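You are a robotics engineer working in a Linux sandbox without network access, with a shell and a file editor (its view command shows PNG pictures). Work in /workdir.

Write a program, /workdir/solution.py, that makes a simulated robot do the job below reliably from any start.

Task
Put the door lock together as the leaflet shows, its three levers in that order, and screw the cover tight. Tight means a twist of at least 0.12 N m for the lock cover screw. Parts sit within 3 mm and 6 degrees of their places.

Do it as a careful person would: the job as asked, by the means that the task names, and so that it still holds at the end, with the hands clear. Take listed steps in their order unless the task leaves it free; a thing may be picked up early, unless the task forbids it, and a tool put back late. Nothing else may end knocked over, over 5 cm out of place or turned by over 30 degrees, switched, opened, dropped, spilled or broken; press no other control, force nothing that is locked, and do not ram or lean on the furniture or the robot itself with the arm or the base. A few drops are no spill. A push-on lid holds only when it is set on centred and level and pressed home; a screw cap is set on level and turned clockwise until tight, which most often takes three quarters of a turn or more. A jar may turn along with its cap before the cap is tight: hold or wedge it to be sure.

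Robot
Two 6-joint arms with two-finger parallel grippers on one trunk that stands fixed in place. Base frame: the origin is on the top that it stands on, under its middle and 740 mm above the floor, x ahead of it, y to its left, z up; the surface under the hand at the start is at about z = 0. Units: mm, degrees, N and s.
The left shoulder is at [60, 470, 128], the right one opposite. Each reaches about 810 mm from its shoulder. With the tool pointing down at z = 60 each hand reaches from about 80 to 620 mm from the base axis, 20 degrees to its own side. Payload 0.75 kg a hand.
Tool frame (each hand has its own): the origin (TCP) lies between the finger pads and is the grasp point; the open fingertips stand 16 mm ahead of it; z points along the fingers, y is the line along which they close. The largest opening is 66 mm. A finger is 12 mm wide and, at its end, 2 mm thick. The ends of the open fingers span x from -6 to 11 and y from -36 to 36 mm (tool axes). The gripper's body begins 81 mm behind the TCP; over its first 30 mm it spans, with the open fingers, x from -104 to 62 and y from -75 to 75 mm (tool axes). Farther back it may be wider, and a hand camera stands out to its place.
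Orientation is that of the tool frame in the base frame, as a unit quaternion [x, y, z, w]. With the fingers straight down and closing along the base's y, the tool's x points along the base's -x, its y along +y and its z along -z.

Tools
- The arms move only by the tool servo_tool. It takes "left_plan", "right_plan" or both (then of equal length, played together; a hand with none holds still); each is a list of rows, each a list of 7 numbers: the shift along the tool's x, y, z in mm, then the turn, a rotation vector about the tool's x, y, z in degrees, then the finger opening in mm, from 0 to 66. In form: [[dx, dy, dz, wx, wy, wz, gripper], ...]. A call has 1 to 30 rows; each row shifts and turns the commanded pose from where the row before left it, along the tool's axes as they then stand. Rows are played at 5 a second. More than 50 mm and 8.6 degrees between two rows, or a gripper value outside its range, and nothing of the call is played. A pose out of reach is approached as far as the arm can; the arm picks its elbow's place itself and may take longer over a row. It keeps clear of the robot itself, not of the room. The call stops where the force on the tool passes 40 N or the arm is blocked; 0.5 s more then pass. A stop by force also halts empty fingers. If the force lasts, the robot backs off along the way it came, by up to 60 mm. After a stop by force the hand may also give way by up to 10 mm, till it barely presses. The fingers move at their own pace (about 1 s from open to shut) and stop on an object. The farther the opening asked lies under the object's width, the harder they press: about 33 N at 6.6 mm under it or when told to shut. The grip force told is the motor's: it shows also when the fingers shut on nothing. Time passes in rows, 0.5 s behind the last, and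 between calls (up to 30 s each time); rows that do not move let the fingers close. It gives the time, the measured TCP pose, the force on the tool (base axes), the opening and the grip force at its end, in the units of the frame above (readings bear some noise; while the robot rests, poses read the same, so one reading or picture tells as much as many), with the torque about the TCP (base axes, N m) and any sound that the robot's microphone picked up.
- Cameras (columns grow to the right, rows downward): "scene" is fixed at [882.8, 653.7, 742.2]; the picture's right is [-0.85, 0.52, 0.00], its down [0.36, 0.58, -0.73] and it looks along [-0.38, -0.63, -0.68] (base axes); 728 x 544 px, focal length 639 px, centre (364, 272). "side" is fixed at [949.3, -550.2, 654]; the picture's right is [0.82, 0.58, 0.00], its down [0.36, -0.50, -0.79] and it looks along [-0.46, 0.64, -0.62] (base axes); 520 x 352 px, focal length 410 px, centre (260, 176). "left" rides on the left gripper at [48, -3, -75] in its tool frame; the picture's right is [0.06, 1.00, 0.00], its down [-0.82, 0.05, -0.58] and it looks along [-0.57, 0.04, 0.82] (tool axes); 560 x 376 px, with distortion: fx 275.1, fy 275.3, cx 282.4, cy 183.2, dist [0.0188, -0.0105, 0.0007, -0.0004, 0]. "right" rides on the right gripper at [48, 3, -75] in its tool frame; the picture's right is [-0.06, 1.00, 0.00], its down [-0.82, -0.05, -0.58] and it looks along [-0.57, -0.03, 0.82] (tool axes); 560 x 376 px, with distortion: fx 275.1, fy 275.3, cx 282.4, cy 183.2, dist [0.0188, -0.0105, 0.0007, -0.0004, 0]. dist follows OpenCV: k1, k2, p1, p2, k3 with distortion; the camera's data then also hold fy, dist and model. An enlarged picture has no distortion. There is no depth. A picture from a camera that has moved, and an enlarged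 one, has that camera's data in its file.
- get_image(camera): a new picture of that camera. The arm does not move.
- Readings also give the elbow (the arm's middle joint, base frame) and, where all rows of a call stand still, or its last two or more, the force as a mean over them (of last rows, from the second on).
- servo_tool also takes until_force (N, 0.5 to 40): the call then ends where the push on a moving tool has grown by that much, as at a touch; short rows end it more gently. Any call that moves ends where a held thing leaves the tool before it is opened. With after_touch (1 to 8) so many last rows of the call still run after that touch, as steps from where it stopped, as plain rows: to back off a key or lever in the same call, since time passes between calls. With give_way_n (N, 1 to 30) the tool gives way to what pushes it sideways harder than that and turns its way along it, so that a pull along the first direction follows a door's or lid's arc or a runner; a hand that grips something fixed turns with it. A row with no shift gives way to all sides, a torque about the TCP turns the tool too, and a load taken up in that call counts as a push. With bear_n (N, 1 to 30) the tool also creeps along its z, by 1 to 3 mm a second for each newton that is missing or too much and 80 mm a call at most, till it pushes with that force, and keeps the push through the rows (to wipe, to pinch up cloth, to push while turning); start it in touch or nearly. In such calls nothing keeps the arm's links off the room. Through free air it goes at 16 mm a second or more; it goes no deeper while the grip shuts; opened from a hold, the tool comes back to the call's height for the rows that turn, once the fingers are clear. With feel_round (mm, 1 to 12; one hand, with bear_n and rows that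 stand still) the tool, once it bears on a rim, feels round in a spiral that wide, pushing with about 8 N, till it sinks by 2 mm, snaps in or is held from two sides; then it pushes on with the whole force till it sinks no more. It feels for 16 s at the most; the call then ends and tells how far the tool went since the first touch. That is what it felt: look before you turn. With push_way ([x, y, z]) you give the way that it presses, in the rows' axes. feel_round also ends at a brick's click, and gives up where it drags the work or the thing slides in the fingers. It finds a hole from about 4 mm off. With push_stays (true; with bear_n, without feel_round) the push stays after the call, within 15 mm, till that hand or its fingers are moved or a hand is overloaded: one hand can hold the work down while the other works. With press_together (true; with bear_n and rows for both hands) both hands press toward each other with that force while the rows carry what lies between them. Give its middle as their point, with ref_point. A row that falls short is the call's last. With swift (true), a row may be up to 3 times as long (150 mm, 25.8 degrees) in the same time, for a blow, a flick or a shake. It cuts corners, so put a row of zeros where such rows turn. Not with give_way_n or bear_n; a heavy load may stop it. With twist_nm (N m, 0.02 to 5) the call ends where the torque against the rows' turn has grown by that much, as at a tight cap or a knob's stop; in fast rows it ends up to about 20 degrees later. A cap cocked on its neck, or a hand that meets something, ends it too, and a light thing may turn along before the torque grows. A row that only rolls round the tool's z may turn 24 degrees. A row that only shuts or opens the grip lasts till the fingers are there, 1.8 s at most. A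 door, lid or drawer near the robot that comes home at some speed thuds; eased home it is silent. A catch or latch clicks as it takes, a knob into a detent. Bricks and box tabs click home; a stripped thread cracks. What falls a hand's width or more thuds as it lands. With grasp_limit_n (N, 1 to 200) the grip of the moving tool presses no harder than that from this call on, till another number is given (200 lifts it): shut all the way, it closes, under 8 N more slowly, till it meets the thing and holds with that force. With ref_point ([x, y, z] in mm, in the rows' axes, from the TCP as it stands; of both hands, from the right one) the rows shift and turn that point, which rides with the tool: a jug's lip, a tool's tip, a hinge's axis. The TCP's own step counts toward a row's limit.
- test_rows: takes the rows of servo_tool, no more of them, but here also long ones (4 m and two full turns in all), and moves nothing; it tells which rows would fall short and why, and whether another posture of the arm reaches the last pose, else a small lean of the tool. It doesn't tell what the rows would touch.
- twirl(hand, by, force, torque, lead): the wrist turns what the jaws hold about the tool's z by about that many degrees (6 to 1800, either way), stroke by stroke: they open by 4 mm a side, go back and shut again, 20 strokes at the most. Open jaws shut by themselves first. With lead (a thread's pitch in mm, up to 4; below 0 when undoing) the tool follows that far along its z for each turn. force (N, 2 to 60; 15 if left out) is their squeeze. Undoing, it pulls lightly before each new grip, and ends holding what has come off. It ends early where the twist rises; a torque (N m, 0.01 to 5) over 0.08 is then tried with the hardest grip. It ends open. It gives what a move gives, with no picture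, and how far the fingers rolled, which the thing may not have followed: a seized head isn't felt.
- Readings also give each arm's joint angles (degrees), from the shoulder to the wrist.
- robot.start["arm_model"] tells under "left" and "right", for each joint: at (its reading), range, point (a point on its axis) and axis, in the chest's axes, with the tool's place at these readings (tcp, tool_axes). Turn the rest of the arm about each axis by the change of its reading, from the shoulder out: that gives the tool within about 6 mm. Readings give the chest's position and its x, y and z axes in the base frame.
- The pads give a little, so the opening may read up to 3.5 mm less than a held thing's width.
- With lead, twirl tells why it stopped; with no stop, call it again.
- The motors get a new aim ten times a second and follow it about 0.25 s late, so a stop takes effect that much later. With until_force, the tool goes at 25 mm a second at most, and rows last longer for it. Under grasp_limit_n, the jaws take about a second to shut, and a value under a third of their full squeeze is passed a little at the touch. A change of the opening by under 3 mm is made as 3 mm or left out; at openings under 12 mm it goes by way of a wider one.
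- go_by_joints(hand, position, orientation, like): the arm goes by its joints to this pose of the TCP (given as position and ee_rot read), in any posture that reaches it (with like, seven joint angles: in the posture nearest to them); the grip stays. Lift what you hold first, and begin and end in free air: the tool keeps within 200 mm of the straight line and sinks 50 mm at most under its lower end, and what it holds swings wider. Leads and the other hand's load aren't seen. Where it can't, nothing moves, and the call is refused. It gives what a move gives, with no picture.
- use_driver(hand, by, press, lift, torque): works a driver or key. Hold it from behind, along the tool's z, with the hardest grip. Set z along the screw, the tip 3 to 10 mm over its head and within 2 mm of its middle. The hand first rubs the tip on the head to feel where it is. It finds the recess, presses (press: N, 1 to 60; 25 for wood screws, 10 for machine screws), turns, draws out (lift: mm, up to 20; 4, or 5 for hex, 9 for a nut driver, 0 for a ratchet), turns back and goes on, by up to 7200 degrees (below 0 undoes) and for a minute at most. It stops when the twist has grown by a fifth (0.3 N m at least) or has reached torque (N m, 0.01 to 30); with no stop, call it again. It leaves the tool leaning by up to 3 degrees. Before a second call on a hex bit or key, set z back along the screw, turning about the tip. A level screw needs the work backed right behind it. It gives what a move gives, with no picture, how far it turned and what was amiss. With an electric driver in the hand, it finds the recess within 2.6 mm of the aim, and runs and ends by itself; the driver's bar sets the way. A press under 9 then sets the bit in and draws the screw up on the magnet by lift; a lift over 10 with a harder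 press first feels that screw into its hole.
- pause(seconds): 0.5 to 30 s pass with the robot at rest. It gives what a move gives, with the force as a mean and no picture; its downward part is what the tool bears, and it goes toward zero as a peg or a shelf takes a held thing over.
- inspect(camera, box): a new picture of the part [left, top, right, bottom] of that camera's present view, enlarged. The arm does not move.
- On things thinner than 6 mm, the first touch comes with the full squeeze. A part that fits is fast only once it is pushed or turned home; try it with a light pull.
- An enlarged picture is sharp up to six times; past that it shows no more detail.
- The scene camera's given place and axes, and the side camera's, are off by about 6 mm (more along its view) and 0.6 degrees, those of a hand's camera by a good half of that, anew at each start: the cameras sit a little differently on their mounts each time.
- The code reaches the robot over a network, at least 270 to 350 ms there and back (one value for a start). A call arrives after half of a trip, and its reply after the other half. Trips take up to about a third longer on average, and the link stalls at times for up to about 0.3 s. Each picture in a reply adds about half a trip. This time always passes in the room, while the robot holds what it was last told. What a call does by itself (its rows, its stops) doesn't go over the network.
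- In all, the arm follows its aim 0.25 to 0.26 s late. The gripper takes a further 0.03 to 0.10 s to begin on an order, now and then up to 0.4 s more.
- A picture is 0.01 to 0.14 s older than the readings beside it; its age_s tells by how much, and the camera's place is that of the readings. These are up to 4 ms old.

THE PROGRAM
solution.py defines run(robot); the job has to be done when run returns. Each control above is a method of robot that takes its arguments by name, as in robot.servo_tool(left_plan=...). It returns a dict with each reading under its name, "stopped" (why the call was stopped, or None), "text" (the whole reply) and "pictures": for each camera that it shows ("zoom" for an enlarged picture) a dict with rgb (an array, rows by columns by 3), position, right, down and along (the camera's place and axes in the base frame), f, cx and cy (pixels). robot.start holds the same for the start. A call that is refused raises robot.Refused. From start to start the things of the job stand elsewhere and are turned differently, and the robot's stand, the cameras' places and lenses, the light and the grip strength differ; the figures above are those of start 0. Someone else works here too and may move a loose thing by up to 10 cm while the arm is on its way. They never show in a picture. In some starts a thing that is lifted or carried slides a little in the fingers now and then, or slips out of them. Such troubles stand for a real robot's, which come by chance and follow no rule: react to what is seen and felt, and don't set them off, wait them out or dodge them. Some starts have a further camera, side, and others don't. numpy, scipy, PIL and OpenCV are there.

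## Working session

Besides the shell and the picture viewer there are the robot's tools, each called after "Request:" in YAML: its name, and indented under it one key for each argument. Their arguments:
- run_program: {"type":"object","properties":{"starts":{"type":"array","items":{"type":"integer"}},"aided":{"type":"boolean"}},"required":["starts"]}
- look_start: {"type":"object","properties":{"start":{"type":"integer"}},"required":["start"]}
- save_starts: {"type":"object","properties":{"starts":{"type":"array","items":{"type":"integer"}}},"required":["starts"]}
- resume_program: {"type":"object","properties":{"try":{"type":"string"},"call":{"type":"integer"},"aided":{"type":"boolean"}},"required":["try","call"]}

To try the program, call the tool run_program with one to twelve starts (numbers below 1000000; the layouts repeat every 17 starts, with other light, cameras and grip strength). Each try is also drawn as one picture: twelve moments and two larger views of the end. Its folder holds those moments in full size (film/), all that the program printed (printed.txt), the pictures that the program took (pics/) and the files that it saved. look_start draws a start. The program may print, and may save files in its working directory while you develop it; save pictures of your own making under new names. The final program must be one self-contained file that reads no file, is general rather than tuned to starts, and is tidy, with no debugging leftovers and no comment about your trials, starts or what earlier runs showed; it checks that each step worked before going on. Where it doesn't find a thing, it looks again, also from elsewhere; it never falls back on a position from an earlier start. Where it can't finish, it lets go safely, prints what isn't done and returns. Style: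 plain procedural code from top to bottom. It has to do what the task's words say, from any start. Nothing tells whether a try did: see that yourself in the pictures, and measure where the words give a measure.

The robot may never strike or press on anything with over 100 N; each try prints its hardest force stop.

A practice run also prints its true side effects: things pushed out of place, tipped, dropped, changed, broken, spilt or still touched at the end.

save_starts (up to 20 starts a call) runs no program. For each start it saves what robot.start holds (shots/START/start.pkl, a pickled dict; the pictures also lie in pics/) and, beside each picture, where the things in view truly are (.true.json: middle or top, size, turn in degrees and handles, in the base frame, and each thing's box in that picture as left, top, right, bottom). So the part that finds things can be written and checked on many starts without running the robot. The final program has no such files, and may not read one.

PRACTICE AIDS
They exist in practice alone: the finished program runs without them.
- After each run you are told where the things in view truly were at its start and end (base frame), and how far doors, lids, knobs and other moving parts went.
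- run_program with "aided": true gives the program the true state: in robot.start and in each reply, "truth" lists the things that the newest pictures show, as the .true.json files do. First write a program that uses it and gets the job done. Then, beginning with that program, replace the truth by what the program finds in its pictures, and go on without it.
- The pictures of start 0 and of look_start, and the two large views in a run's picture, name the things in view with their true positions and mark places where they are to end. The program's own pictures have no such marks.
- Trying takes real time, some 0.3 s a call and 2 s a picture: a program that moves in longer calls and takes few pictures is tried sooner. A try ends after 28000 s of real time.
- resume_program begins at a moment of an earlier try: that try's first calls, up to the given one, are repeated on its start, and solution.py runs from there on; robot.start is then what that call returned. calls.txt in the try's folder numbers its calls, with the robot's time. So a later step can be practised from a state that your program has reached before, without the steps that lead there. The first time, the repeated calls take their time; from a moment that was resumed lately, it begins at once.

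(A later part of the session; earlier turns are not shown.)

```bash
cd /workdir && cat src/40_fit.py src/45_search.py src/50_belief.py
```

```text
# ---------------------------------------------------------------- fitting shapes to pictures


def view_of(picture):
    """A picture without distortion, with its camera's pose."""
    axes = np.column_stack([picture["right"], picture["down"], picture["along"]])
    pose = frame(Rotation.from_matrix(axes).as_matrix(), picture["position"])
    rgb = picture["rgb"]
    tone = np.log(cv2.GaussianBlur(rgb.astype(np.float32), (0, 0), 0.7) + 22)
    mix = np.array([[0.33, 0.34, 0.33], [1.0, -1.0, 0.0], [0.5, 0.5, -1.0]], np.float32)
    return dict(rgb=rgb, tone=cv2.transform(tone, mix), pose=pose, told=pose, f=picture["f"],
                centre=np.array([picture["cx"], picture["cy"]]) - 0.5, size=np.array(rgb.shape[1::-1]), blinds=[])


def project(view, points):
    local = (np.asarray(points, float) - view["pose"][:3, 3]) @ view["pose"][:3, :3]
    return view["centre"] + view["f"] * local[..., :2] / np.maximum(local[..., 2:], 1)


def rays_of(view, pixels):
    flat = (np.asarray(pixels, float) - view["centre"]) / view["f"]
    return np.concatenate([flat, np.ones_like(flat[..., :1])], -1) @ view["pose"][:3, :3].T


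def on_plane(view, pixels, z):
    rays, eye = rays_of(view, pixels), view["pose"][:3, 3]
    return eye + rays * ((z - eye[2]) / np.minimum(rays[..., 2:], -1e-3))


def inside(view, pixels, margin=3):
    return ((pixels > margin) & (pixels < view["size"] - 1 - margin)).all(-1)


def sample(image, pixels):
    grid = pixels.reshape(len(pixels), -1, 2).astype(np.float32)
    out = cv2.remap(image, grid[..., 0], grid[..., 1], cv2.INTER_LINEAR, borderMode=cv2.BORDER_REPLICATE)
    return out.reshape(pixels.shape[:-1] + image.shape[2:])


def facing(model, eye):
    """The samples on a sharp edge that faces the eye, or on a round body's outline."""
    rays = eye - model["points"]
    a, b = (rays * model["a"]).sum(1) > 0, (rays * model["b"]).sum(1) > 0
    return np.flatnonzero(np.where(model["smooth"], a != b, a | b))


def showing(model, T, view, others=()):
    """The model's edge samples that the view sees, past its fingers and the other (model, pose) pairs."""
    eye = view["pose"][:3, 3]
    local_eye = apply(inv(T), eye)
    seen = facing(model, local_eye)
    seen = seen[inside(view, project(view, apply(T, model["points"][seen])))]
    seen = seen[~hidden(model, model["points"][seen], local_eye)]
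    blinds = [(other, view["pose"] @ pose, 0.5) for other, pose in view["blinds"]]
    for other, pose, grown in blinds + [(other, pose, -0.1) for other, pose in others]:
        back = inv(pose)
        seen = seen[~hidden(other, apply(back @ T, model["points"][seen]), apply(back, eye), grown)]
    return seen


def edge_geometry(model, T, view, seen):
    """Pixels and normals of the samples, and how a nudge of T moves them along their normals."""
    points = apply(T, model["points"][seen])
    pixels = project(view, points)
    run = project(view, points + 0.1 * model["along"][seen] @ T[:3, :3].T) - pixels
    normals = unit(run[:, ::-1] * (1, -1))
    R = view["pose"][:3, :3]
    depth = np.maximum((points - view["pose"][:3, 3]) @ R[:, 2], 1)
    slope = np.column_stack([normals * view["f"], -((pixels - view["centre"]) * normals).sum(1)]) / depth[:, None] @ R.T
    jacobian = np.hstack([slope, np.radians(np.cross(points - T[:3, 3], slope))])
    return pixels, normals, jacobian, model["weight"][seen] * norm(run, axis=1) * 10


def edge_profiles(view, pixels, normals, reach):
    """Edge strength along each normal, at whole pixel steps from -reach to reach."""
    steps = np.arange(-reach - 1, reach + 2)[None, :, None]
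    line = pixels[:, None] + steps * normals[:, None]
    side = (normals[:, ::-1] * (1, -1))[:, None]
    rows = [sample(view["tone"], line + k * side) for k in (-1.5, 0, 1.5)]
    mean = sum(rows) / 3
    across = norm(mean[:, 2:] - mean[:, :-2], axis=2)
    return np.maximum(across - 0.5 * norm(rows[2] - rows[0], axis=2)[:, 1:-1], 0)


def edge_offsets(view, pixels, normals, spread):
    """How far along its normal each sample's edge lies, and how clear that edge is (0 to 1)."""
    reach = int(2.2 * spread + 2)
    strength = edge_profiles(view, pixels, normals, reach)
    low, mid, high = strength[:, :-2], strength[:, 1:-1], strength[:, 2:]
    offsets = np.arange(1 - reach, reach) + 0.5 * (high - low) / np.maximum(2 * mid - low - high, 1e-6)
    clear = np.where((mid >= low) & (mid > high), mid ** 2 / (mid ** 2 + 0.09 ** 2), 0)
    best = np.argmax(clear * np.sqrt(mid) * np.exp(-0.5 * np.minimum(offsets / spread, 9) ** 2), axis=1)
    rows = np.arange(len(pixels))
    return offsets[rows, best].clip(-reach, reach), clear[rows, best]


def evidence(model, T, view, others=(), slack=1.3):
    """The visible edge samples, the length of each in pixels, and how well the picture confirms it."""
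    seen = showing(model, T, view, others)
    if len(seen) < 4:
        return seen[:0], np.zeros(0), np.zeros(0)
    pixels, normals, _, length = edge_geometry(model, T, view, seen)
    slack = max(slack, 0.12 * view["f"] / norm(view["pose"][:3, 3] - T[:3, 3]))
    offsets, clear = edge_offsets(view, pixels, normals, slack)
    return seen, length, clear * np.exp(-0.5 * (offsets / slack) ** 2) / model.get("clarity", 1)


def support(model, T, view, others=(), slack=1.3):
    """The share of the visible edges that the picture confirms, and their length in pixels."""
    _, length, confirmed = evidence(model, T, view, others, slack)
    return float(length @ confirmed / max(length.sum(), 1e-9)), float(length.sum())


def stiffness(mm, degrees):
    return np.diag(1 / np.r_[np.ones(3) * mm, np.ones(3) * degrees] ** 2)


def fit(model, T, view, prior, spread, others=(), anchor=None):
    """Draw the model onto the view's edges. spread is the first search width in mm; prior ties T to anchor.

    Returns the pose and the information that the picture holds about it."""
    anchor = T if anchor is None else anchor
    scale = view["f"] / norm(view["pose"][:3, 3] - T[:3, 3])
    widths = [max(spread * scale, 1.0)]
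    while widths[-1] > 1.0:
        widths.append(max(widths[-1] / 1.6, 1.0))
    checked = None
    for width in widths + [1.0]:
        if checked is None or not near(T, checked, 1.0, 2.0):
            checked, visible = T, showing(model, T, view, others)
        seen = visible[::1 + int(len(visible) * width / 2500)]
        if len(seen) < 4:
            return T, np.zeros((6, 6))
        pixels, normals, jacobian, length = edge_geometry(model, T, view, seen)
        offsets, clear = edge_offsets(view, pixels, normals, width)
        jacobian, offsets, weight = jacobian / width, offsets / width, clear * np.minimum(length / 6, 1)
        step, pull = np.zeros(6), gap(T, anchor)
        for soft in (1.5, 1.0, 0.7, 0.6):
            robust = weight / (1 + ((offsets - jacobian @ step) / soft) ** 2) ** 2
            info = jacobian.T @ (jacobian * robust[:, None])
            step = np.linalg.solve(info + prior, jacobian.T @ (offsets * robust) + prior @ pull)
        T = nudged(T, step)
    edge_error = 0.3 + 0.05 * scale
    return T, info / (1 + robust.sum() / 10) / edge_error ** 2


def fit_coil(T, view, prior, spread, others, anchor):
    """A coil fits as well when it is screwed along itself: try its phases, then find its ends."""
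    model = MODELS["spring"]
    fits = [fit(model, T @ rx(roll), view, prior, spread, others, anchor @ rx(roll))[0] for roll in (0, 120, 240)]
    T = max(fits, key=lambda pose: support(model, pose, view, others)[0])
    seen, length, confirmed = evidence(LONG_COIL, T, view, others)
    gains, runs = length * (confirmed - 0.45), LONG_COIL["run"][seen]
    run = max(np.arange(-24, 25) * PITCH / 12, key=lambda x: gains[np.abs(runs - x) < 4 * PITCH].sum() - abs(x) / 10)
    T, info = fit(model, T @ shift(run, 0, 0) @ rx(360 * run / PITCH), view, prior, 0.2, others)
    along = np.r_[T[:3, 0], 0, 0, 0]
    unrolled = frame((swing(anchor[:3, 0], T[:3, 0]) @ anchor)[:3, :3], T[:3, 3])
    return *support(model, T, view, others), unrolled, np.linalg.solve(np.eye(6) + 0.3 * info @ np.outer(along, along), info)


def fit_thing(name, T, view, prior, spread, others, anchor):
    """Fit a thing from T: the support and edge length found, its pose and the information about it."""
    if name == "spring":
        return fit_coil(T, view, prior, spread, others, anchor)
    T, info = fit(MODELS[name], T, view, prior, spread, others, anchor)
    share, length = support(MODELS[name], T, view, others)
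    return (0.8 * share + 0.55 * gleam(name, T, view) if name in SCREWS else share), length, T, info

# ---------------------------------------------------------------- searching a level plane


def ramp(values, low, high):
    return np.clip((values - low) / (high - low), 0, 1)


def suits(colour, flat):
    """How well each cell of a flattened picture goes with a colour, from 0 to 1."""
    if colour.startswith("not "):
        return 1 - suits(colour[4:], flat)
    light, red, yellow = np.moveaxis(flat["tone"], -1, 0)
    copper = ramp(red - 0.3 * yellow, 0.1, 0.2)
    if colour == "steel":
        wide, narrow = (cv2.getStructuringElement(cv2.MORPH_ELLIPSE, (2 * round(mm / flat["grain"]) + 1,) * 2) for mm in (1.8, 0.9))
        glitter = cv2.morphologyEx(np.ascontiguousarray(light), cv2.MORPH_TOPHAT, wide) * ramp(-yellow, -0.3, -0.2)
        return cv2.morphologyEx(ramp(glitter, 0.03, 0.15), cv2.MORPH_CLOSE, narrow)
    return {"brass": ramp(yellow, 0.3, 0.46) * (1 - copper), "copper": copper, "blue": ramp(-yellow, 0.12, 0.26),
            "wood": ramp(yellow, 0.07, 0.15) * ramp(-yellow, -0.48, -0.36), "grey": ramp(-np.abs(yellow), -0.15, -0.07)}[colour]


def cover_up(mask, view, model, T):
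    for body in model["bodies"]:
        cv2.fillConvexPoly(mask, cv2.convexHull(project(view, apply(T, body)).clip(-9000, 9000).round().astype(np.int32)), 0)


def open_sight(view, others=()):
    """1 where the picture is covered neither by the hands nor by these placed models."""
    mask = np.ones(view["rgb"].shape[:2], np.float32)
    for model, T in [(model, view["pose"] @ pose) for model, pose in view["blinds"]] + list(others):
        cover_up(mask, view, model, T)
    return cv2.erode(mask, np.ones((5, 5)))


def flatten(view, middle, reach, grain, others=()):
    """The picture laid onto the level plane through middle."""
    n = int(reach / grain)
    steps = np.arange(-n, n + 1) * grain
    x, y = np.meshgrid(middle[0] + steps, middle[1] + steps)
    pixels = project(view, np.stack([x, y, np.full_like(x, middle[2])], -1))
    blur = 0.4 * grain * view["f"] / norm(view["pose"][:3, 3] - middle)
    tone = sample(cv2.GaussianBlur(view["tone"], (0, 0), max(blur, 0.3)), pixels)
    valid = inside(view, pixels) & (sample(open_sight(view, others), pixels) > 0.99)
    valid = cv2.erode(valid.astype(np.uint8), np.ones((3, 3))) > 0
    return dict(view=view, middle=np.asarray(middle, float), n=n, grain=grain, tone=tone, valid=valid)


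def edge_maps(flat):
    """How clear an edge each cell holds, in eight directions."""
    gx, gy = (cv2.Sobel(flat["tone"], cv2.CV_32F, k, 1 - k, scale=0.25) for k in (1, 0))
    xx, xy, yy = ((a * b).sum(2) for a, b in ((gx, gx), (gx, gy), (gy, gy)))
    power, way = np.hypot(xx - yy, 2 * xy), np.arctan2(2 * xy, xx - yy)
    clear = power / (power + 0.13 ** 2) * flat["valid"]
    maps = np.array([cv2.GaussianBlur(cv2.dilate(clear * np.cos(way - k * np.pi / 4).clip(0) ** 2, np.ones((2, 2))),
                                      (0, 0), 0.7) for k in range(8)], np.float32)
    maps -= 0.6 * np.array([cv2.blur(m, (9, 9)) for m in maps])
    maps[:, ~flat["valid"]] = 0.08
    return maps


def cells_of(flat, points):
    eye = flat["view"]["pose"][:3, 3]
    cast = eye + (points - eye) * ((flat["middle"][2] - eye[2]) / (points[:, 2:] - eye[2]))
    return (cast[:, :2] - flat["middle"][:2]) / flat["grain"] + flat["n"]


def sweep(flat, name, poses, reach, keep=4, edges=True):
    """Slide a thing over the plane in each of the poses, scoring edges and colours; the best (score, pose) pairs."""
    model, r = MODELS[name], int(reach / flat["grain"])
    maps = list(edge_maps(flat)) if edges else []
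    maps += [np.where(flat["valid"], suits(colour, flat), 0.3 * edges) for colour, _ in PAINT[name]]
    maps = np.pad(np.array(maps, np.float32), ((0, 0), (r, r), (r, r)), constant_values=0.08)
    eye, found = flat["view"]["pose"][:3, 3], []
    for T in poses:
        groups = [(np.full(len(points), 8 * edges + k), cells_of(flat, apply(T, points)), 0.5 / len(PAINT[name]))
                  for k, (_, points) in enumerate(PAINT[name])]
        if edges:
            local_eye = apply(inv(T), eye)
            seen = facing(model, local_eye)
            total = np.cumsum(model["weight"][seen])
            seen = seen[np.unique(np.searchsorted(total, (np.arange(220) + 0.5) / 220 * total[-1]))]
            seen = seen[~hidden(model, model["points"][seen], local_eye)]
            cells = cells_of(flat, apply(T, model["points"][seen]))
            run = cells_of(flat, apply(T, model["points"][seen] + 0.1 * model["along"][seen])) - cells
            groups.append((np.round(np.arctan2(run[:, 0], -run[:, 1]) / (np.pi / 8)).astype(int) % 8, cells + 0.5, 1))
        score = np.zeros((2 * r + 1, 2 * r + 1), np.float32)
        for layers, cells, share in groups:
            part = np.zeros_like(score)
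            for k, (i, j) in zip(layers.tolist(), cells.round().astype(int).clip(0, 2 * flat["n"]).tolist()):
                part += maps[k, j:j + 2 * r + 1, i:i + 2 * r + 1]
            score += part * (share / max(len(layers), 1))
        for _ in range(keep if not edges else 2):
            _, best, _, (i, j) = cv2.minMaxLoc(score)
            found.append((best, shift((i - r) * flat["grain"], (j - r) * flat["grain"], 0) @ T))
            cv2.circle(score, (i, j), 6, -9, -1)
    return distinct(found, keep, 5 * flat["grain"], 14 if edges else 360)


def distinct(found, keep, mm, degrees):
    out = []
    for item in sorted(found, key=lambda item: -item[0]):
        if not any(norm(item[1][:3, 3] - other[1][:3, 3]) < mm and near(item[1], other[1], mm, degrees) for other in out):
            out.append(item)
            if len(out) == keep:
                break
    return out


def painted(name, T, view):
    """How well the picture's colours go with a thing at T, from 0 to 1."""
    if name in SCREWS:
        return 1.0
    flat, shares = flatten(view, apply(T, MIDDLES[name]), 1.3 * SIZES[name] + 15, max(SIZES[name] / 60, 0.45)), []
    for colour, points in PAINT[name]:
        points = apply(T, points)[inside(view, project(view, apply(T, points)))]
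        if len(points):
            shares.append(sample(suits(colour, flat), cells_of(flat, points)).mean())
    return float(np.mean(shares)) if shares else 0.0


def gleam(name, T, view):
    """How well a screw's outline at T holds the glitter around it, from 0 to 1."""
    flat = flatten(view, apply(T, MIDDLES[name]), 20, 0.3)
    mask = np.zeros(flat["valid"].shape, np.uint8)
    for body in MODELS[name]["bodies"]:
        cv2.fillConvexPoly(mask, cv2.convexHull(cells_of(flat, apply(T, body)).round().astype(np.int32)), 1)
    away, glitter = 0.3 * cv2.distanceTransform(1 - mask, cv2.DIST_L2, 3), suits("steel", flat) * flat["valid"]
    area = max((mask * flat["valid"]).sum(), 0.6 * mask.sum(), 1)
    return float(np.clip((glitter[away == 0].sum() - glitter[(away > 0.7) & (away < 6)].sum()) / area, 0, 1))
# ---------------------------------------------------------------- the arms' geometry

HANDS = ("left", "right")
TIP = shift(3.5, 0, 16)
LIMITS = np.array([[-170, -100, 5, -170, -100, -172], [170, 66, 174, 170, 122, 172]])
UPPER, FORE, WRIST = (60, 0, 300), 300, 199.7

now = {}          # the robot, its last reading and the covariance of all that is believed
state = {}        # believed poses of things and cameras, and the arms' joint errors
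slots = {}        # where each entry of state sits in the covariance
carrier = {}      # the hand or thing that a thing rides on; its pose is then in that frame
shoulder, joints, opening = {}, {}, {}
command, bias, doubt = {}, {}, {}    # per joint: its present aim, the middle of its dead band and that middle's variance


class Trouble(Exception):
    """A step did not go as it should."""


def links(hand, q):
    """Frames of the elbow, the wrist and the point between the fingertips."""
    elbow = shoulder[hand] @ rz(q[0]) @ ry(q[1]) @ shift(*UPPER) @ ry(q[2])
    wrist = elbow @ shift(0, 0, FORE) @ rz(q[3]) @ ry(q[4])
    return elbow, wrist, wrist @ shift(0, 0, WRIST) @ rz(q[5]) @ TIP


def solve(hand, T):
    """The joint angles, elbow up, that put the fingertips at T, or at each pose of a stack; nan beyond reach."""
    T = inv(shoulder[hand]) @ T @ inv(TIP)
    x, y, z = np.moveaxis(T[..., :3, 3] - WRIST * T[..., :3, 2], -1, 0)
    upper, span, crook = norm(UPPER), np.sqrt(x * x + y * y + z * z), np.arctan2(UPPER[0], UPPER[2])
    span = np.where((span > 60) & (span < upper + FORE), span, np.nan)
    pitch = np.arctan2(np.hypot(x, y), z) - np.arccos((upper ** 2 + span ** 2 - FORE ** 2) / (2 * upper * span))
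    bend, yaw = np.arccos((span ** 2 - upper ** 2 - FORE ** 2) / (2 * upper * FORE)), np.arctan2(y, x)
    c, s, u, v = np.cos(pitch + bend), np.sin(pitch + bend), np.cos(yaw), np.sin(yaw)
    M = np.moveaxis(np.array([[c * u, c * v, -s], [-v, u, 0 * u], [s * u, s * v, c]]), (0, 1), (-2, -1)) @ T[..., :3, :3]
    return np.degrees(np.stack([yaw, pitch - crook, bend + crook, np.arctan2(M[..., 1, 2], M[..., 0, 2]),
                                np.arccos(M[..., 2, 2].clip(-1, 1)), np.arctan2(M[..., 2, 1], -M[..., 2, 0])], -1))


def sag(q):
    """How far each joint's command lies from where gravity lets it rest."""
    upper, fore = np.sin(np.radians(q[1] + 11)), np.sin(np.radians(q[1] + q[2]))
    tool = np.sin(np.radians(q[1] + q[2] + q[4] * np.cos(np.radians(q[3]))))
    return np.array([0, -1.45 * upper - 0.45 * fore - 0.4 * tool, -0.55 * fore - 0.4 * tool, 0, -0.4 * tool, 0])


def joint_errors(hand, q, s=state):
    steady, flex, passing = s[hand].reshape(3, 6)
    return steady + flex * sag(q) + passing


def tip(hand, s=state):
    return links(hand, joints[hand] + joint_errors(hand, joints[hand], s))[2]


def readings_for(hand, T):
    """What the joints have to read for the fingertips to be truly at T."""
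    q = solve(hand, T)
    if np.isnan(q).any():
        raise Trouble("the %s hand cannot reach that far" % hand)
    return q - joint_errors(hand, q - joint_errors(hand, q))

# ---------------------------------------------------------------- one Kalman filter over arms, cameras and things


def place(name, s=state):
    """The pose of a hand, camera or thing in the base frame."""
    if name is None:
        return np.eye(4)
    return tip(name, s) if name in HANDS else place(carrier.get(name), s) @ s[name]


def chain(name):
    return [] if name is None else [name] + chain(carrier.get(name))


def believe(name, value, spread, on=None):
    """Start afresh on one entry; spread is a list of standard deviations or a covariance."""
    spread = np.asarray(spread, float)
    if name not in slots:
        slots[name] = len(now["cov"]) + np.arange(len(spread))
        now["cov"] = np.pad(now["cov"], (0, len(spread)))
    now["cov"][slots[name]] = now["cov"][:, slots[name]] = 0
    state[name], carrier[name] = value, on
    loosen(name, spread)


def loosen(name, spread):
    spread = np.asarray(spread, float)
    now["cov"][np.ix_(slots[name], slots[name])] += spread if spread.ndim == 2 else np.diag(spread ** 2)


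def forget(name):
    state.pop(name, None)
    carrier.pop(name, None)


def stepped(value, step):
    return nudged(value, step) if value.ndim == 2 else value + step


def slopes(function, names, s=state):
    """How the pose function(s) moves with every believed number."""
    H, base = np.zeros((6, len(now["cov"]))), function(s)
    for name in set(names):
        for column, step in zip(slots[name], 0.01 * np.eye(len(slots[name]))):
            H[:, column] = gap(base, function({**s, name: stepped(s[name], step)})) * 100
    return H


def spread_of(name, within=None):
    """The covariance of a pose relative to another frame, in the base axes."""
    outer = place(within)
    H = slopes(lambda s: outer @ inv(place(within, s)) @ place(name, s), chain(name) + chain(within))
    return H @ now["cov"] @ H.T


def hand_over(name, to):
    """Let a thing ride on another frame from now on."""
    def relative(s):
        return inv(place(to, s)) @ place(name, s)
    H = slopes(relative, chain(name) + chain(to))
    rows = H @ now["cov"]
    now["cov"][slots[name]], now["cov"][:, slots[name]] = rows, rows.T
    now["cov"][np.ix_(slots[name], slots[name])] = rows @ H.T
    state[name], carrier[name] = relative(state), to


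def learn(function, names, measured, info):
    """Take in that the pose function(state) was measured, with this information matrix."""
    cov, start = now["cov"], dict(state)
    change = np.zeros(len(cov))
    for _ in range(3):
        H = slopes(function, names)
        gain = cov @ H.T @ np.linalg.solve(np.eye(6) + info @ H @ cov @ H.T, info)
        last, change = change, gain @ (gap(function(state), measured) + H @ change)
        state.update({name: stepped(value, change[slots[name]]) for name, value in start.items()})
        if np.abs(change - last).max() < 1:
            break
    cov = cov - gain @ H @ cov
    now["cov"] = (cov + cov.T) / 2
```

```bash
cd /workdir && cat src/60_arm.py src/70_look.py src/72_find.py src/75_paths.py src/78_locate.py
```

```text
# ---------------------------------------------------------------- moving the arms

FRICTION = np.array([0.17, 0.75, 0.5, 0.16, 0.22, 0.32])
SCATTER = np.array([0.07, 0.15, 0.25, 0.17, 0.17, 0.25])
PASSING = np.array([0.1, 0.12, 0.12, 0.2, 0.2, 0.2])
MOUNTS = {"left": (47.9, -2.78, -75.1, -28.03, -26.46, 83.61), "right": (47.95, 2.76, -75.2, -26.84, -28.51, 90.22)}


def read_tip(reading, hand):
    return frame(Rotation.from_quat(reading[hand + "_ee_rot"]).as_matrix(), reading[hand + "_position"]) @ TIP


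def take_reading(reading):
    now["reading"] = reading
    for hand in HANDS:
        q = solve(hand, read_tip(reading, hand))
        if np.isnan(q).any():
            q = np.delete(reading[hand + "_joint angles"], 2) * ((-1, 1, 1, -1, 1, -1) if hand == "left" else 1)
        kept = np.exp(-max(norm(q - joints.get(hand, q)) - 0.2, 0) / 60)
        passing = slots[hand][12:]
        now["cov"][passing] *= kept
        now["cov"][:, passing] *= kept
        now["cov"][passing, passing] += (1 - kept ** 2) * PASSING ** 2
        state[hand] = state[hand] * np.repeat([1, 1, kept], 6)
        joints[hand] = q
    return reading


def wake(robot):
    for table in (now, state, slots, carrier, joints):
        table.clear()
    now.update(robot=robot, cov=np.zeros((0, 0)), mistaken={}, missed={}, cast={}, lenses={}, witnesses=set(), tight=set())
    chest = frame(Rotation.from_matrix(np.transpose(robot.start["chest axes"])).as_matrix(), robot.start["chest position"])
    for hand, side in zip(HANDS, (1, -1)):
        shoulder[hand] = shift(*chest[:3, 3].round()) @ rz(round(heading(chest[:3, 0]))) @ shift(60, 470 * side, 0)
        opening[hand], bias[hand] = 66, np.zeros(6)
        believe(hand, np.zeros(18), np.r_[1, 1, 1, 3, 3, 3, np.full(6, 0.6), PASSING])
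    take_reading(robot.start)
    for hand in HANDS:
        lose_track(hand)
    for camera, picture in robot.start["pictures"].items():
        view = view_of(picture)
        pose, tone = view["pose"], view["tone"].reshape(-1, 3)
        now["lenses"][camera] = {key: view[key] for key in ("f", "centre", "size")}
        now["cast"][camera] = np.median(tone[(np.abs(tone[:, 2] - 0.03) < 0.13) & (tone[:, 0] > 4.6)], axis=0) * (0, 1, 1)
        if camera in HANDS:
            mount = inv(TIP) @ nudged(np.eye(4), np.array(MOUNTS[camera]))
            believe(camera + " camera", mount, (4, 3, 4, 0.35, 0.35, 0.35), on=camera)
        else:
            sight = np.r_[12 * pose[:3, 2], 0, 0, 0]
            believe(camera + " camera", pose, np.outer(sight, sight) + inv(stiffness(6, 0.6)))


def row(A, B, width):
    step = inv(A @ inv(TIP)) @ B @ inv(TIP)
    return np.r_[step[:3, 3], turn_of(step), width].round(6).tolist()


def between(A, B, mm, degrees):
    """Poses in even steps from A, which is left out, to B."""
    step = gap(A, B)
    n = int(max(1, np.ceil(norm(step[:3]) / mm), np.ceil(norm(step[3:]) / degrees)))
    return [nudged(A, step * k / n) for k in range(1, n + 1)]


def lose_track(hand):
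    """After a call that chose its own way, the joints are taken to rest in the middle of their dead bands."""
    command[hand], doubt[hand] = joints[hand] + sag(joints[hand]) + bias[hand], np.ones(6)


def send(hand, aims, rest=1, degrees=8.3):
    """Play the rows that take the joints' aims through these values."""
    poses = [links(hand, command[hand])[2]]
    for aim in aims:
        poses += between(poses[-1], links(hand, aim)[2], 44, degrees)
    rows = [row(A, B, opening[hand]) for A, B in zip(poses, poses[1:] + poses[-1:] * rest)]
    for first in range(0, len(rows), 30):
        reading = take_reading(now["robot"].servo_tool(**{hand + "_plan": rows[first:first + 30]}))
        if reading["stopped"]:
            lose_track(hand)
            raise Trouble("the %s arm was stopped: %s" % (hand, reading["stopped"]))
    command[hand] = aims[-1] if len(aims) else command[hand]
    return reading


def lead_of(hand):
    """How far each joint's aim lies ahead of the joint, gravity apart."""
    return command[hand] - joints[hand] - sag(joints[hand]) - bias[hand]


def play(hand, path, width=None, rest=1, free=True):
    """Lead the joint readings along the path, making up for sag and for the friction of joints that turn round."""
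    opening[hand] = opening[hand] if width is None else width
    start = anchor = joints[hand]
    lead, aims = lead_of(hand).clip(-FRICTION, FRICTION), []
    for q in path:
        going = np.abs(q - anchor) > 0.03
        lead = np.where(going, np.sign(q - anchor) * FRICTION, lead)
        anchor = np.where(going, q, anchor)
        aims.append(q + sag(q) + bias[hand] + lead)
    reading = send(hand, aims, rest)
    if free and aims:
        doubt[hand] = doubt[hand] + (0.3 * SCATTER) ** 2 + (0.01 * norm(anchor - start)) ** 2
        gain = np.where(anchor != start, doubt[hand] / (doubt[hand] + SCATTER ** 2), 0)
        bias[hand], doubt[hand] = bias[hand] + gain * (lead_of(hand) - lead), doubt[hand] * (1 - gain)
    return reading


def glide(hand, T, mm=25, **options):
    """Go straight to T, this many mm a row."""
    return play(hand, [readings_for(hand, pose) for pose in between(tip(hand), T, mm, max(mm / 4, 3))], **options)


def joint_path(hand, start, end):
    for n in itertools.count(max(1, int(np.abs(end - start).max() / 8))):
        path = np.linspace(start, end, n + 1)
        poses = [links(hand, q)[2] for q in path]
        if all(near(A, B, 34, 7.6) for A, B in zip(poses, poses[1:])):
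            return list(path[1:])


def settle(hand, T, across, height, degrees=1.0, tries=8, free=True):
    """The joints stick and slip: go for T again until the fingertips are there within these bounds."""
    for left in range(tries, -1, -1):
        miss = gap(tip(hand), T)
        ease = 1 if left > tries / 2 else 1.5
        if norm(miss[:2]) < across * ease and abs(miss[2]) < height * ease and norm(miss[3:]) < degrees * ease:
            return True
        if left:
            glide(hand, T, 10, free=free)
    return False


def relax(hand):
    """Stop pressing: aim each joint at where it is."""
    send(hand, [joints[hand] + sag(joints[hand]) + bias[hand]])


def set_fingers(hand, width, rest=2):
    return play(hand, [], width, rest)[hand + "_gripper_width"]
# ---------------------------------------------------------------- looking


def width_of(hand):
    return round(max(now["reading"][hand + "_gripper_width"], 0) * 2) / 2


def lens(camera):
    """The camera's whole view, as believed, without a picture."""
    return dict(now["lenses"][camera], pose=place(camera + " camera"))


def zoom(camera, points, margin=0.0):
    """An enlarged picture that holds these points and margin mm around them."""
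    whole, points = lens(camera), np.reshape(points, (-1, 3))
    pixels = project(whole, points).clip(0, whole["size"])
    border = margin * whole["f"] / norm(points.mean(0) - whole["pose"][:3, 3])
    half = np.clip(((np.ptp(pixels, axis=0) + 2 * border) / whole["size"]).max(), 1 / 6, 1) * whole["size"] / 2
    middle = np.clip((pixels.min(0) + pixels.max(0)) / 2, half, whole["size"] - half)
    corners = [int(v) for v in np.r_[middle - half, middle + half].round()]
    view = view_of(now["robot"].inspect(camera=camera, box=corners)["pictures"]["zoom"])
    view["camera"] = camera
    view["tone"] -= now["cast"][camera]
    return refresh(view)


def refresh(view):
    """Bring the view's pose, and the hands that may cover it, up to what is now believed."""
    view["pose"] = place(view["camera"] + " camera")
    view["blinds"] = [(gripper(width_of(hand)), inv(view["pose"]) @ tip(hand)) for hand in HANDS if hand != view["camera"]]
    if view["camera"] in HANDS:
        view["blinds"] += [(gripper_in_view(width_of(view["camera"])), inv(state[view["camera"] + " camera"]))]
    return view


@functools.cache
def gripper_in_view(width):
    return dict(gripper(width), **{key: gripper(width)[key][:4] for key in ("bodies", "solids", "balls")})


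def corners_of(name, T=None):
    return apply(place(name) if T is None else T, MODELS[name]["corners"])


def radius_of(name):
    return norm(MODELS[name]["corners"], axis=1).max()


def things():
    return [name for name in MODELS if name in state]


def neighbours(name, T=None):
    """The other things close enough to hide some of this one, were it at T with all that rides on it."""
    T = place(name) if T is None else T
    poses = {other: T @ state[other] if carrier[other] == name else place(other)
             for other in things() if other not in (name, "leaflet")}
    return [(MODELS[other], pose) for other, pose in poses.items()
            if norm(pose[:2, 3] - T[:2, 3]) < radius_of(name) + radius_of(other) + 30]


def accept(name, view, T, info):
    """Enter the pose at which a view shows a thing; one that is far from the belief has been moved."""
    camera, eye = view["camera"] + " camera", view["pose"]
    depth = np.r_[T[:3, 3] - eye[:3, 3], 0, 0, 0] * (0.005 + 50 / SIZES[name] ** 3)
    flaws = (np.outer(depth, depth) + inv(stiffness(0.06, max(0.15, 10 / SIZES[name])))) * (400 if name == "leaflet" else 1)
    info, step = np.linalg.solve(np.eye(6) + info @ flaws, info), gap(place(name), T)
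    surprise = step @ np.linalg.solve(np.eye(6) + info @ spread_of(name, camera), info @ step)
    if surprise > 30:
        loosen(name, adrift(name, norm(step[:3]) + 0.3, norm(step[3:]) + 0.3))
    learn(lambda s: eye @ inv(place(camera, s)) @ place(name, s), chain(name) + chain(camera), T, info)
    refresh(view)
    return surprise


def match(name, view, T, cov, others):
    """The best fit of a thing whose pose is known to this covariance: support, edge length, pose and information."""
    model, radius = MODELS[name], radius_of(name)
    prior = inv(4 * cov + inv(stiffness(0.5, 0.5)))
    sight = unit(T[:3, 3] - view["pose"][:3, 3])
    across, turning = np.trace(cov[:3, :3]) - sight @ cov[:3, :3] @ sight, np.sqrt(np.trace(cov[3:, 3:]))
    doubt = 2.5 * np.hypot(np.sqrt(max(across, 0)), np.radians(turning) * radius / 2)
    grain = float(np.clip(radius / 50, 0.35, 1.5))
    starts = [(T, float(np.clip(doubt / 2, grain / 2, 2 * grain)))]
    starts += [(T, grain / 2)] if doubt > 3 * grain else []
    if doubt > 3 * grain:
        middle, stride = apply(T, model["points"].mean(0)), np.degrees(2.5 * grain / radius)
        count = int(min(2.5 * np.sqrt(cov[5, 5]), 24) / stride + 0.5)
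        reach = min(doubt, 45)
        poses = [nudged(T, np.r_[0, 0, 0, 0, 0, k * stride]) for k in range(-count, count + 1)]
        flat = flatten(view, middle, 1.3 * radius + reach, grain)
        starts += [(pose, 2 * grain) for _, pose in sweep(flat, name, poses, reach, keep=3)]
    fits = [fit_thing(name, pose, view, prior, spread, others, T) for pose, spread in starts]
    return max(fits, key=lambda item: item[0] + 0.02 * (item is fits[0]))


def observe(name, view, least=0.5, astray=np.zeros(6)):
    """Bring a thing's pose up to date from a view, allowing for it to be astray. Tells whether the view shows it."""
    cov = spread_of(name, view["camera"] + " camera") + np.diag(np.square(astray))
    share, length, T, info = match(name, view, place(name), cov, neighbours(name))
    if share < least or length < min(120, 9 * SIZES[name]):
        return False
    accept(name, view, T, info)
    return True


def look_at(camera, name, least=0.5, astray=np.zeros(6)):
    margin = 4 + 2.5 * np.sqrt(np.trace(spread_of(name, camera + " camera")[:3, :3]) + astray[0] ** 2)
    return observe(name, zoom(camera, corners_of(name), min(margin, 50)), least, astray)


def adrift(name, mm, degrees):
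    """How far a thing may be astray; furniture stays level."""
    return np.repeat([mm, degrees], 3) * ((1, 1, 0, 0, 0, 1) if name in FURNITURE else 1)


def calibrate_fingers(hand):
    """Find where the hand's camera sits relative to its fingertips."""
    camera = hand + " camera"
    for width in (66, 30):
        set_fingers(hand, width, 5)
        model = fingers(width_of(hand))
        view = zoom(hand, apply(tip(hand), [(0, y, -8) for y in (-width / 2, width / 2)]), 19)
        view.update(pose=state[camera], blinds=[])
        grid = itertools.product((-8, -4, 0, 4, 8), (-4, 0, 4), (-4, 4)) if width == 66 else [(0, 0, 0)]
        fits = [fit(model, shift(*start), view, stiffness(6, 0.5), 2 if width == 66 else 0.7, anchor=np.eye(4))
                for start in grid]
        T, info = max(fits, key=lambda item: support(model, item[0], view, slack=2)[0])
        if support(model, T, view)[0] > 0.4:
            learn(lambda s: view["pose"] @ inv(s[camera]), [camera], T, info)
    set_fingers(hand, 66)


# ---------------------------------------------------------------- finding things

SURE, LIKELY = 0.68, {"leaflet": 0.5, "parts board": 0.36, "tool board": 0.36, "case": 0.45}
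HEIGHTS = {"case": 25, "parts board": 9, "tool board": 9, "leaflet": 0}


def lying(name, point, attitude, yaw):
    """A thing in this attitude with its middle over the point."""
    if name in HEIGHTS:
        return shift(*point[:2], 0) @ rz(yaw)
    return shift(*point) @ rz(yaw) @ attitude @ shift(*-MIDDLES[name])


def closed():
    return carrier.get("cover") == "case"


def known_parts(name):
    """The placed models of the things that may be mistaken for this one."""
    return [(MODELS[other], place(other)) for other in things() if other not in FURNITURE[:3] and name not in chain(other)
            and not (closed() and other in PARTS[:8])]


def riders_of(name, T):
    return [(MODELS[other], T @ state[other]) for other in things() if carrier[other] == name]


def over_case(point):
    return "case" in state and bool((np.abs(apply(inv(place("case")), point)[:2]) < (95, 70)).all())


def spots(name, view, middle, reach):
    """Places within reach of middle that look most like the thing, the best first."""
    if name == "leaflet":
        return [np.array([middle[0], y, 0]) for y in (0, 80, -80, 160, -160)]
    middle, grain = np.r_[middle[:2], HEIGHTS.get(name, 13)], float(np.clip(SIZES[name] / 20, 1.2, 6))
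    flat = flatten(view, middle, reach + SIZES[name], grain, known_parts(name))
    poses = [lying(name, middle, ATTITUDES[name][0][0], yaw) for yaw in range(0, 360, 20 if name in SCREWS else 10)]
    found = sweep(flat, name, poses, reach, 40, False)
    points = [(score, shift(*apply(T, MIDDLES[name])[:2], middle[2])) for score, T in found]
    points = [T[:3, 3] for _, T in distinct(points, 10 if SIZES[name] < 16 else 6, 8 + 0.3 * SIZES[name], 1)]
    higher = [on_plane(view, project(view, point), 50 if closed() else 36) for point in points]
    return [high if name not in HEIGHTS and over_case(high) else low for low, high in zip(points, higher)]


def height_of(name, T):
    """How far a thing at T is above the bench, the furniture or the closed case."""
    grounds = [other for other in FURNITURE[:3] + ["cover"] * closed() if other in state]
    return room(MODELS[name], T, [(MODELS[other], place(other), radius_of(other)) for other in grounds])


def rested(name, T, eye):
    """T slid down the line of sight until the thing rests."""
    ray = unit(apply(T, MIDDLES[name]) - eye)
    T = shift(*ray * (60 - corners_of(name, T)[:, 2].min()) / ray[2]) @ T
    for _ in range(9):
        T = shift(*ray * height_of(name, T)) @ T
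    return T


def rated(name, view, T, spread, prior):
    """Fit a thing from T: its score, pose and information."""
    share, length, T, info = fit_thing(name, T, view, prior, spread, neighbours(name, T), T)
    boundless = dict(view, blinds=[], centre=view["centre"] + 5000, size=view["size"] + 10000)
    whole = edge_geometry(MODELS[name], T, boundless, showing(MODELS[name], T, boundless, riders_of(name, T)))[3].sum()
    score = share * (0.4 + 0.6 * painted(name, T, view)) * min(1, 0.3 + length / max(whole, 1))
    if SIZES[name] < 16:
        score -= 0.12 * (over_case(T[:3, 3]) and not closed()) + any(apart(MODELS[name], T, *other, 0) < -2.5 for other in known_parts(name))
    return score, T, info


def first_spread(name, resting):
    return np.array((25, 25, 0.2, 0.05, 0.05, 8) if name in FURNITURE else (8, 8, 1 if resting else 5, 15, 15, 15))


def search(name, view, point, attitudes):
    """The best fit of a thing near the point, in any of these attitudes and at any turn."""
    size, eye = SIZES[name], view["pose"][:3, 3]
    grain, reach = float(np.clip(size / 36, 0.45, 3.5)), min(8 + 0.35 * size, 45)
    flat = flatten(view, point, 1.15 * size + reach, grain, known_parts(name))
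    yaws = np.arange(76, 105, 4) if name == "leaflet" else np.arange(0, 360, max(np.degrees(3 * grain / size), 4))
    poses = [lying(name, point, attitude, yaw) for attitude in attitudes for yaw in yaws]
    loose, firm = (np.diag(1.0 / first_spread(name, resting) ** 2) for resting in (False, True))
    starts = [T if name in HEIGHTS else rested(name, T, eye) for _, T in sweep(flat, name, poses, reach, 14 if name in SCREWS else 6)]
    best = max((rated(name, view, T, 2 * grain, loose) for T in starts), key=lambda item: item[0])
    resting = best if name in HEIGHTS else rated(name, view, rested(name, best[1], eye), grain, firm)
    return resting if resting[0] > best[0] - 0.08 else best


def find_with(name, camera, middle, reach):
    """Look for a thing around middle with one camera, and enter it if it is there."""
    size, results = SIZES[name], []
    wide = zoom(camera, np.r_[middle[:2], HEIGHTS.get(name, 13)] + fence(reach, reach, 0), size if name == "leaflet" else size / 2)
    points = [point for point in spots(name, wide, middle, reach)
              if not any(norm(point[:2] - other[:2]) < 12 for other in now["mistaken"].get(name, []))]
    for point in points:
        view = wide if name == "leaflet" else zoom(camera, point, 14 + 1.35 * size)
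        results.append((*search(name, view, point, ATTITUDES[name][0]), view, point))
        if results[-1][0] > SURE:
            break
    results.sort(key=lambda item: -item[0])
    for *_, view, point in results[:3]:
        if len(ATTITUDES[name]) > 1 and max(item[0] for item in results) < SURE:
            results.append((*search(name, view, point, ATTITUDES[name][1]), view, point))
    score, T, info, view, _ = max(results, key=lambda item: item[0], default=(0,) * 5)
    if score < LIKELY.get(name, 0.55):
        return False
    enter(name, view, T, info)
    return True


def enter(name, view, T, info):
    believe(name, T, first_spread(name, abs(height_of(name, T)) < 1.5))
    accept(name, view, T, info)


def zones_for(name):
    """The middles of the bench's quarters, the one where the thing is expected first."""
    if name == "leaflet":
        return [np.array([180, 0, 0])]
    side = 0 if name == "case" else 1 if name in ("tool board", "driver", "cover", *SCREWS) else -1
    return [np.array([475, y, 0]) for y in sorted((-270, 0, 300), key=lambda y: abs(y - 280 * side))]


def fixed_cameras():
    return [camera for camera in now["lenses"] if camera not in HANDS]


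def find_from_afar(name, zones):
    return any(find_with(name, camera, middle, 190) for middle in zones for camera in fixed_cameras())
# ---------------------------------------------------------------- keeping clear


def load_of(hand):
    return next((name for name in things() if carrier[name] == hand), None)


def surroundings(*left_out):
    """The placed models of everything that does not ride on a hand."""
    return [(MODELS[name], place(name), radius_of(name)) for name in things()
            if name not in left_out and carrier[name] not in HANDS]


def other_hand(hand):
    return HANDS[hand == "left"]


def partner(hand):
    """The other hand as an obstacle."""
    return [(gripper(66), tip(other_hand(hand)), 220)]


def room(model, T, scene, far=30.0):
    """The gap between a placed model and the bench or anything in the scene."""
    corners = apply(T, model["corners"])
    low, high = corners.min(0), corners.max(0)
    far = min(far, low[2])
    for other, pose, radius in scene:
        if (pose[:3, 3] + radius + max(far, 0) > low).all() and (pose[:3, 3] - radius - max(far, 0) < high).all():
            far = apart(model, T, other, pose, far)
    return far


def arm_room(hand, q):
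    """The gap between the arm's links and the leaflet, the one thing tall enough to meet them."""
    if "leaflet" not in state:
        return 100.0
    elbow, wrist, fingertips = links(hand, q)
    knots = [shoulder[hand][:3, 3], elbow[:3, 3], wrist[:3, 3], apply(fingertips, (0, 0, -150))]
    points = apply(inv(place("leaflet")), np.vstack([np.linspace(a, b, 16) for a, b in zip(knots, knots[1:])]))
    edges = MODELS["leaflet"]["points"][::2]
    return np.sqrt(((points[:, None] - edges) ** 2).sum(2).min()) - 40


def strain(hand, T):
    """0 for a pose that the arm holds with ease, rising to 1 at the limits of its reach and joints."""
    q = solve(hand, T) - state[hand][:6]
    margin = np.minimum(q - LIMITS[0], LIMITS[1] - q).min(-1)
    return np.nan_to_num(np.max([0 * margin, (58 - q[..., 2]) / 32, 1 - margin / 12, (32 - q[..., 4]) / 18], axis=0), nan=9)


def raised(q, degrees):
    return q + np.array([0, -1, 0.2, 0, 0.8, 0]) * degrees


def travel(hand, T, width=None):
    """Go to T by the joints, as high above the things as it takes."""
    goal = readings_for(hand, T)
    scene, load = surroundings() + partner(hand), load_of(hand)
    model = gripper(round(max(width or opening[hand], width_of(hand))))

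    def free(q):
        pose = links(hand, q + joint_errors(hand, q))[2]
        least = room(model, pose, scene)
        return room(MODELS[load], pose @ state[load], scene, least) if load else least

    needed, best = min(free(joints[hand]) - 1, free(goal) - 1, 20), None
    for lift in (0, 4, 8, 14, 22, 32):
        knots = [joints[hand], raised(joints[hand], lift), raised(goal, lift), goal] if lift else [joints[hand], goal]
        path = [q for a, b in zip(knots, knots[1:]) for q in joint_path(hand, a, b)]
        least = min(map(free, path))
        if best is None or least > best[0]:
            best = least, path
        if least >= needed:
            break
    play(hand, best[1], width)


def park(hand):
    now["witnesses"].discard(hand)
    T = shift(330, 560 * np.sign(shoulder[hand][1, 3]), 200) @ DOWN
    if not near(tip(hand), T, 30, 15):
        travel(hand, T)


def make_way_for(hand):
    park(other_hand(hand))


def nearer_hand(point):
    return min(HANDS, key=lambda hand: norm(point[:2] - shoulder[hand][:2, 3]))


def facing_pose(hand, point, lean, roll, veer=0.0):
    """The hand at the point, leaning outward from its shoulder and rolled about its own axis."""
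    return shift(*point) @ rz(heading(point - shoulder[hand][:3, 3]) + veer) @ ry(-lean) @ rz(roll) @ DOWN


def lookout(hand, point, distance, lean=0):
    """A free pose from which the hand's camera sees the point between the open fingers, from about that far and that lean."""
    scene, choices = surroundings(), []
    for farther, leant, (roll, veer) in itertools.product((0, 30, 70, 120), range(0, 50, 8),
                                                          ((0, 0), (-40, 0), (40, 0), (180, 0), (0, -25), (0, 25))):
        sight = apply(shift(*state[hand + " camera"][:3, 3]) @ ry(-20), (0, 0, distance + farther))
        T = facing_pose(hand, point, leant, roll, veer) @ shift(*-sight)
        cost = strain(hand, T)
        if cost < 0.8:
            choices.append((cost + abs(leant - lean) / 30 + farther / 40 + (abs(roll) + abs(veer)) / 60, T))
    for _, T in sorted(choices, key=lambda item: item[0]):
        if (room(gripper(66), T, scene) >= 24 and room(gripper(66), T, partner(hand), 60) >= 60
                and arm_room(hand, readings_for(hand, T)) > 5):
            return T
    raise Trouble("the %s hand finds no place to look from" % hand)


def call_witness(hand, point):
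    """Have the other hand's camera watch from the side what this hand does at the point."""
    other = other_hand(hand)
    if other not in now["witnesses"]:
        with contextlib.suppress(Trouble):
            travel(other, lookout(other, point, 320, 40), 66)
            now["witnesses"].add(other)
# ---------------------------------------------------------------- looking until a thing is found


def look_over(point, distance=230):
    """Bring the nearer hand's camera over a point."""
    hand = nearer_hand(point)
    make_way_for(hand)
    travel(hand, lookout(hand, point, distance), None if load_of(hand) else 66)
    return hand


def find_in_seat(name, camera, point):
    """Whether a thing that was lost near its seat is in it."""
    base = BASES.get(name)
    if base not in state or norm((place(base) @ SEATS[name])[:2, 3] - point[:2]) > 40:
        return False
    look_at(camera, base, 0.42, adrift(base, 4, 2))
    for sunk in (0, 2.4, 4.8) if name in SCREWS else (0,):
        believe(name, shift(0, 0, -sunk) @ SEATS[name], (1, 1, 1, 3, 3, 3), on=base)
        if look_at(camera, name, 0.45 if name == "driver" else 0.6) and all(np.less(seat_error(name), SLACK[name])):
            return True
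    forget(name)
    return False


def find_from_close_by(name, point, reach):
    try:
        hand = look_over(np.r_[point[:2], 15], 330 if name in FURNITURE else 230)
    except Trouble:
        return False
    return find_in_seat(name, hand, point) or find_with(name, hand, point, reach)


def comb(name, zones):
    return any(find_from_close_by(name, zone + (x, y, 0), 110) for zone in zones for x in (-70, 80) for y in (-85, 85))


def locate(name):
    """Find a thing that is unknown or was missed: around its last place, then all over the bench, from afar and from close by."""
    if name in state and name not in now["missed"]:
        return
    last, zones = now["missed"].pop(name, None), zones_for(name)
    if name not in FURNITURE:
        forget(name)
    if last is not None:
        if find_from_close_by(name, last, 125):
            return
        now["mistaken"].setdefault(name, []).append(last)
    for hand in HANDS:
        park(hand)
    if not find_from_afar(name, zones if last is None else [last] + zones) and not comb(name, zones):
        now["missed"][name], now["mistaken"][name] = zones[0] if last is None else last, []
        raise Trouble("the %s is nowhere to be seen" % name)


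def survey():
    """Calibrate the hands' cameras and learn where everything lies; what stays hidden is sought again when its turn comes."""
    for hand in HANDS:
        park(hand)
        calibrate_fingers(hand)
    for name in FURNITURE:
        if name not in state:
            find_from_afar(name, zones_for(name))
    locate("tool board")
    believe("driver", SEATS["driver"], (1, 1, 1, 3, 3, 3), on="tool board")
    loose = ["cover", *LEVERS[::-1], "dead bolt", "latch", "follower", "spring", *SCREWS]
    for name in loose:
        if name not in state:
            find_from_afar(name, zones_for(name)[:1])
    for name in ("tool board", "case", "parts board"):
        locate(name)
        look_at(look_over(place(name)[:3, 3] + 20 * UP), name, 0.36)
    for name in loose:
        if name in SCREWS and name in state and not look_at(look_over(place(name)[:3, 3]), name, 0.55, adrift(name, 3, 10)):
            forget(name)
        if name not in state:
            comb(name, zones_for(name)[:1])
    return True
```

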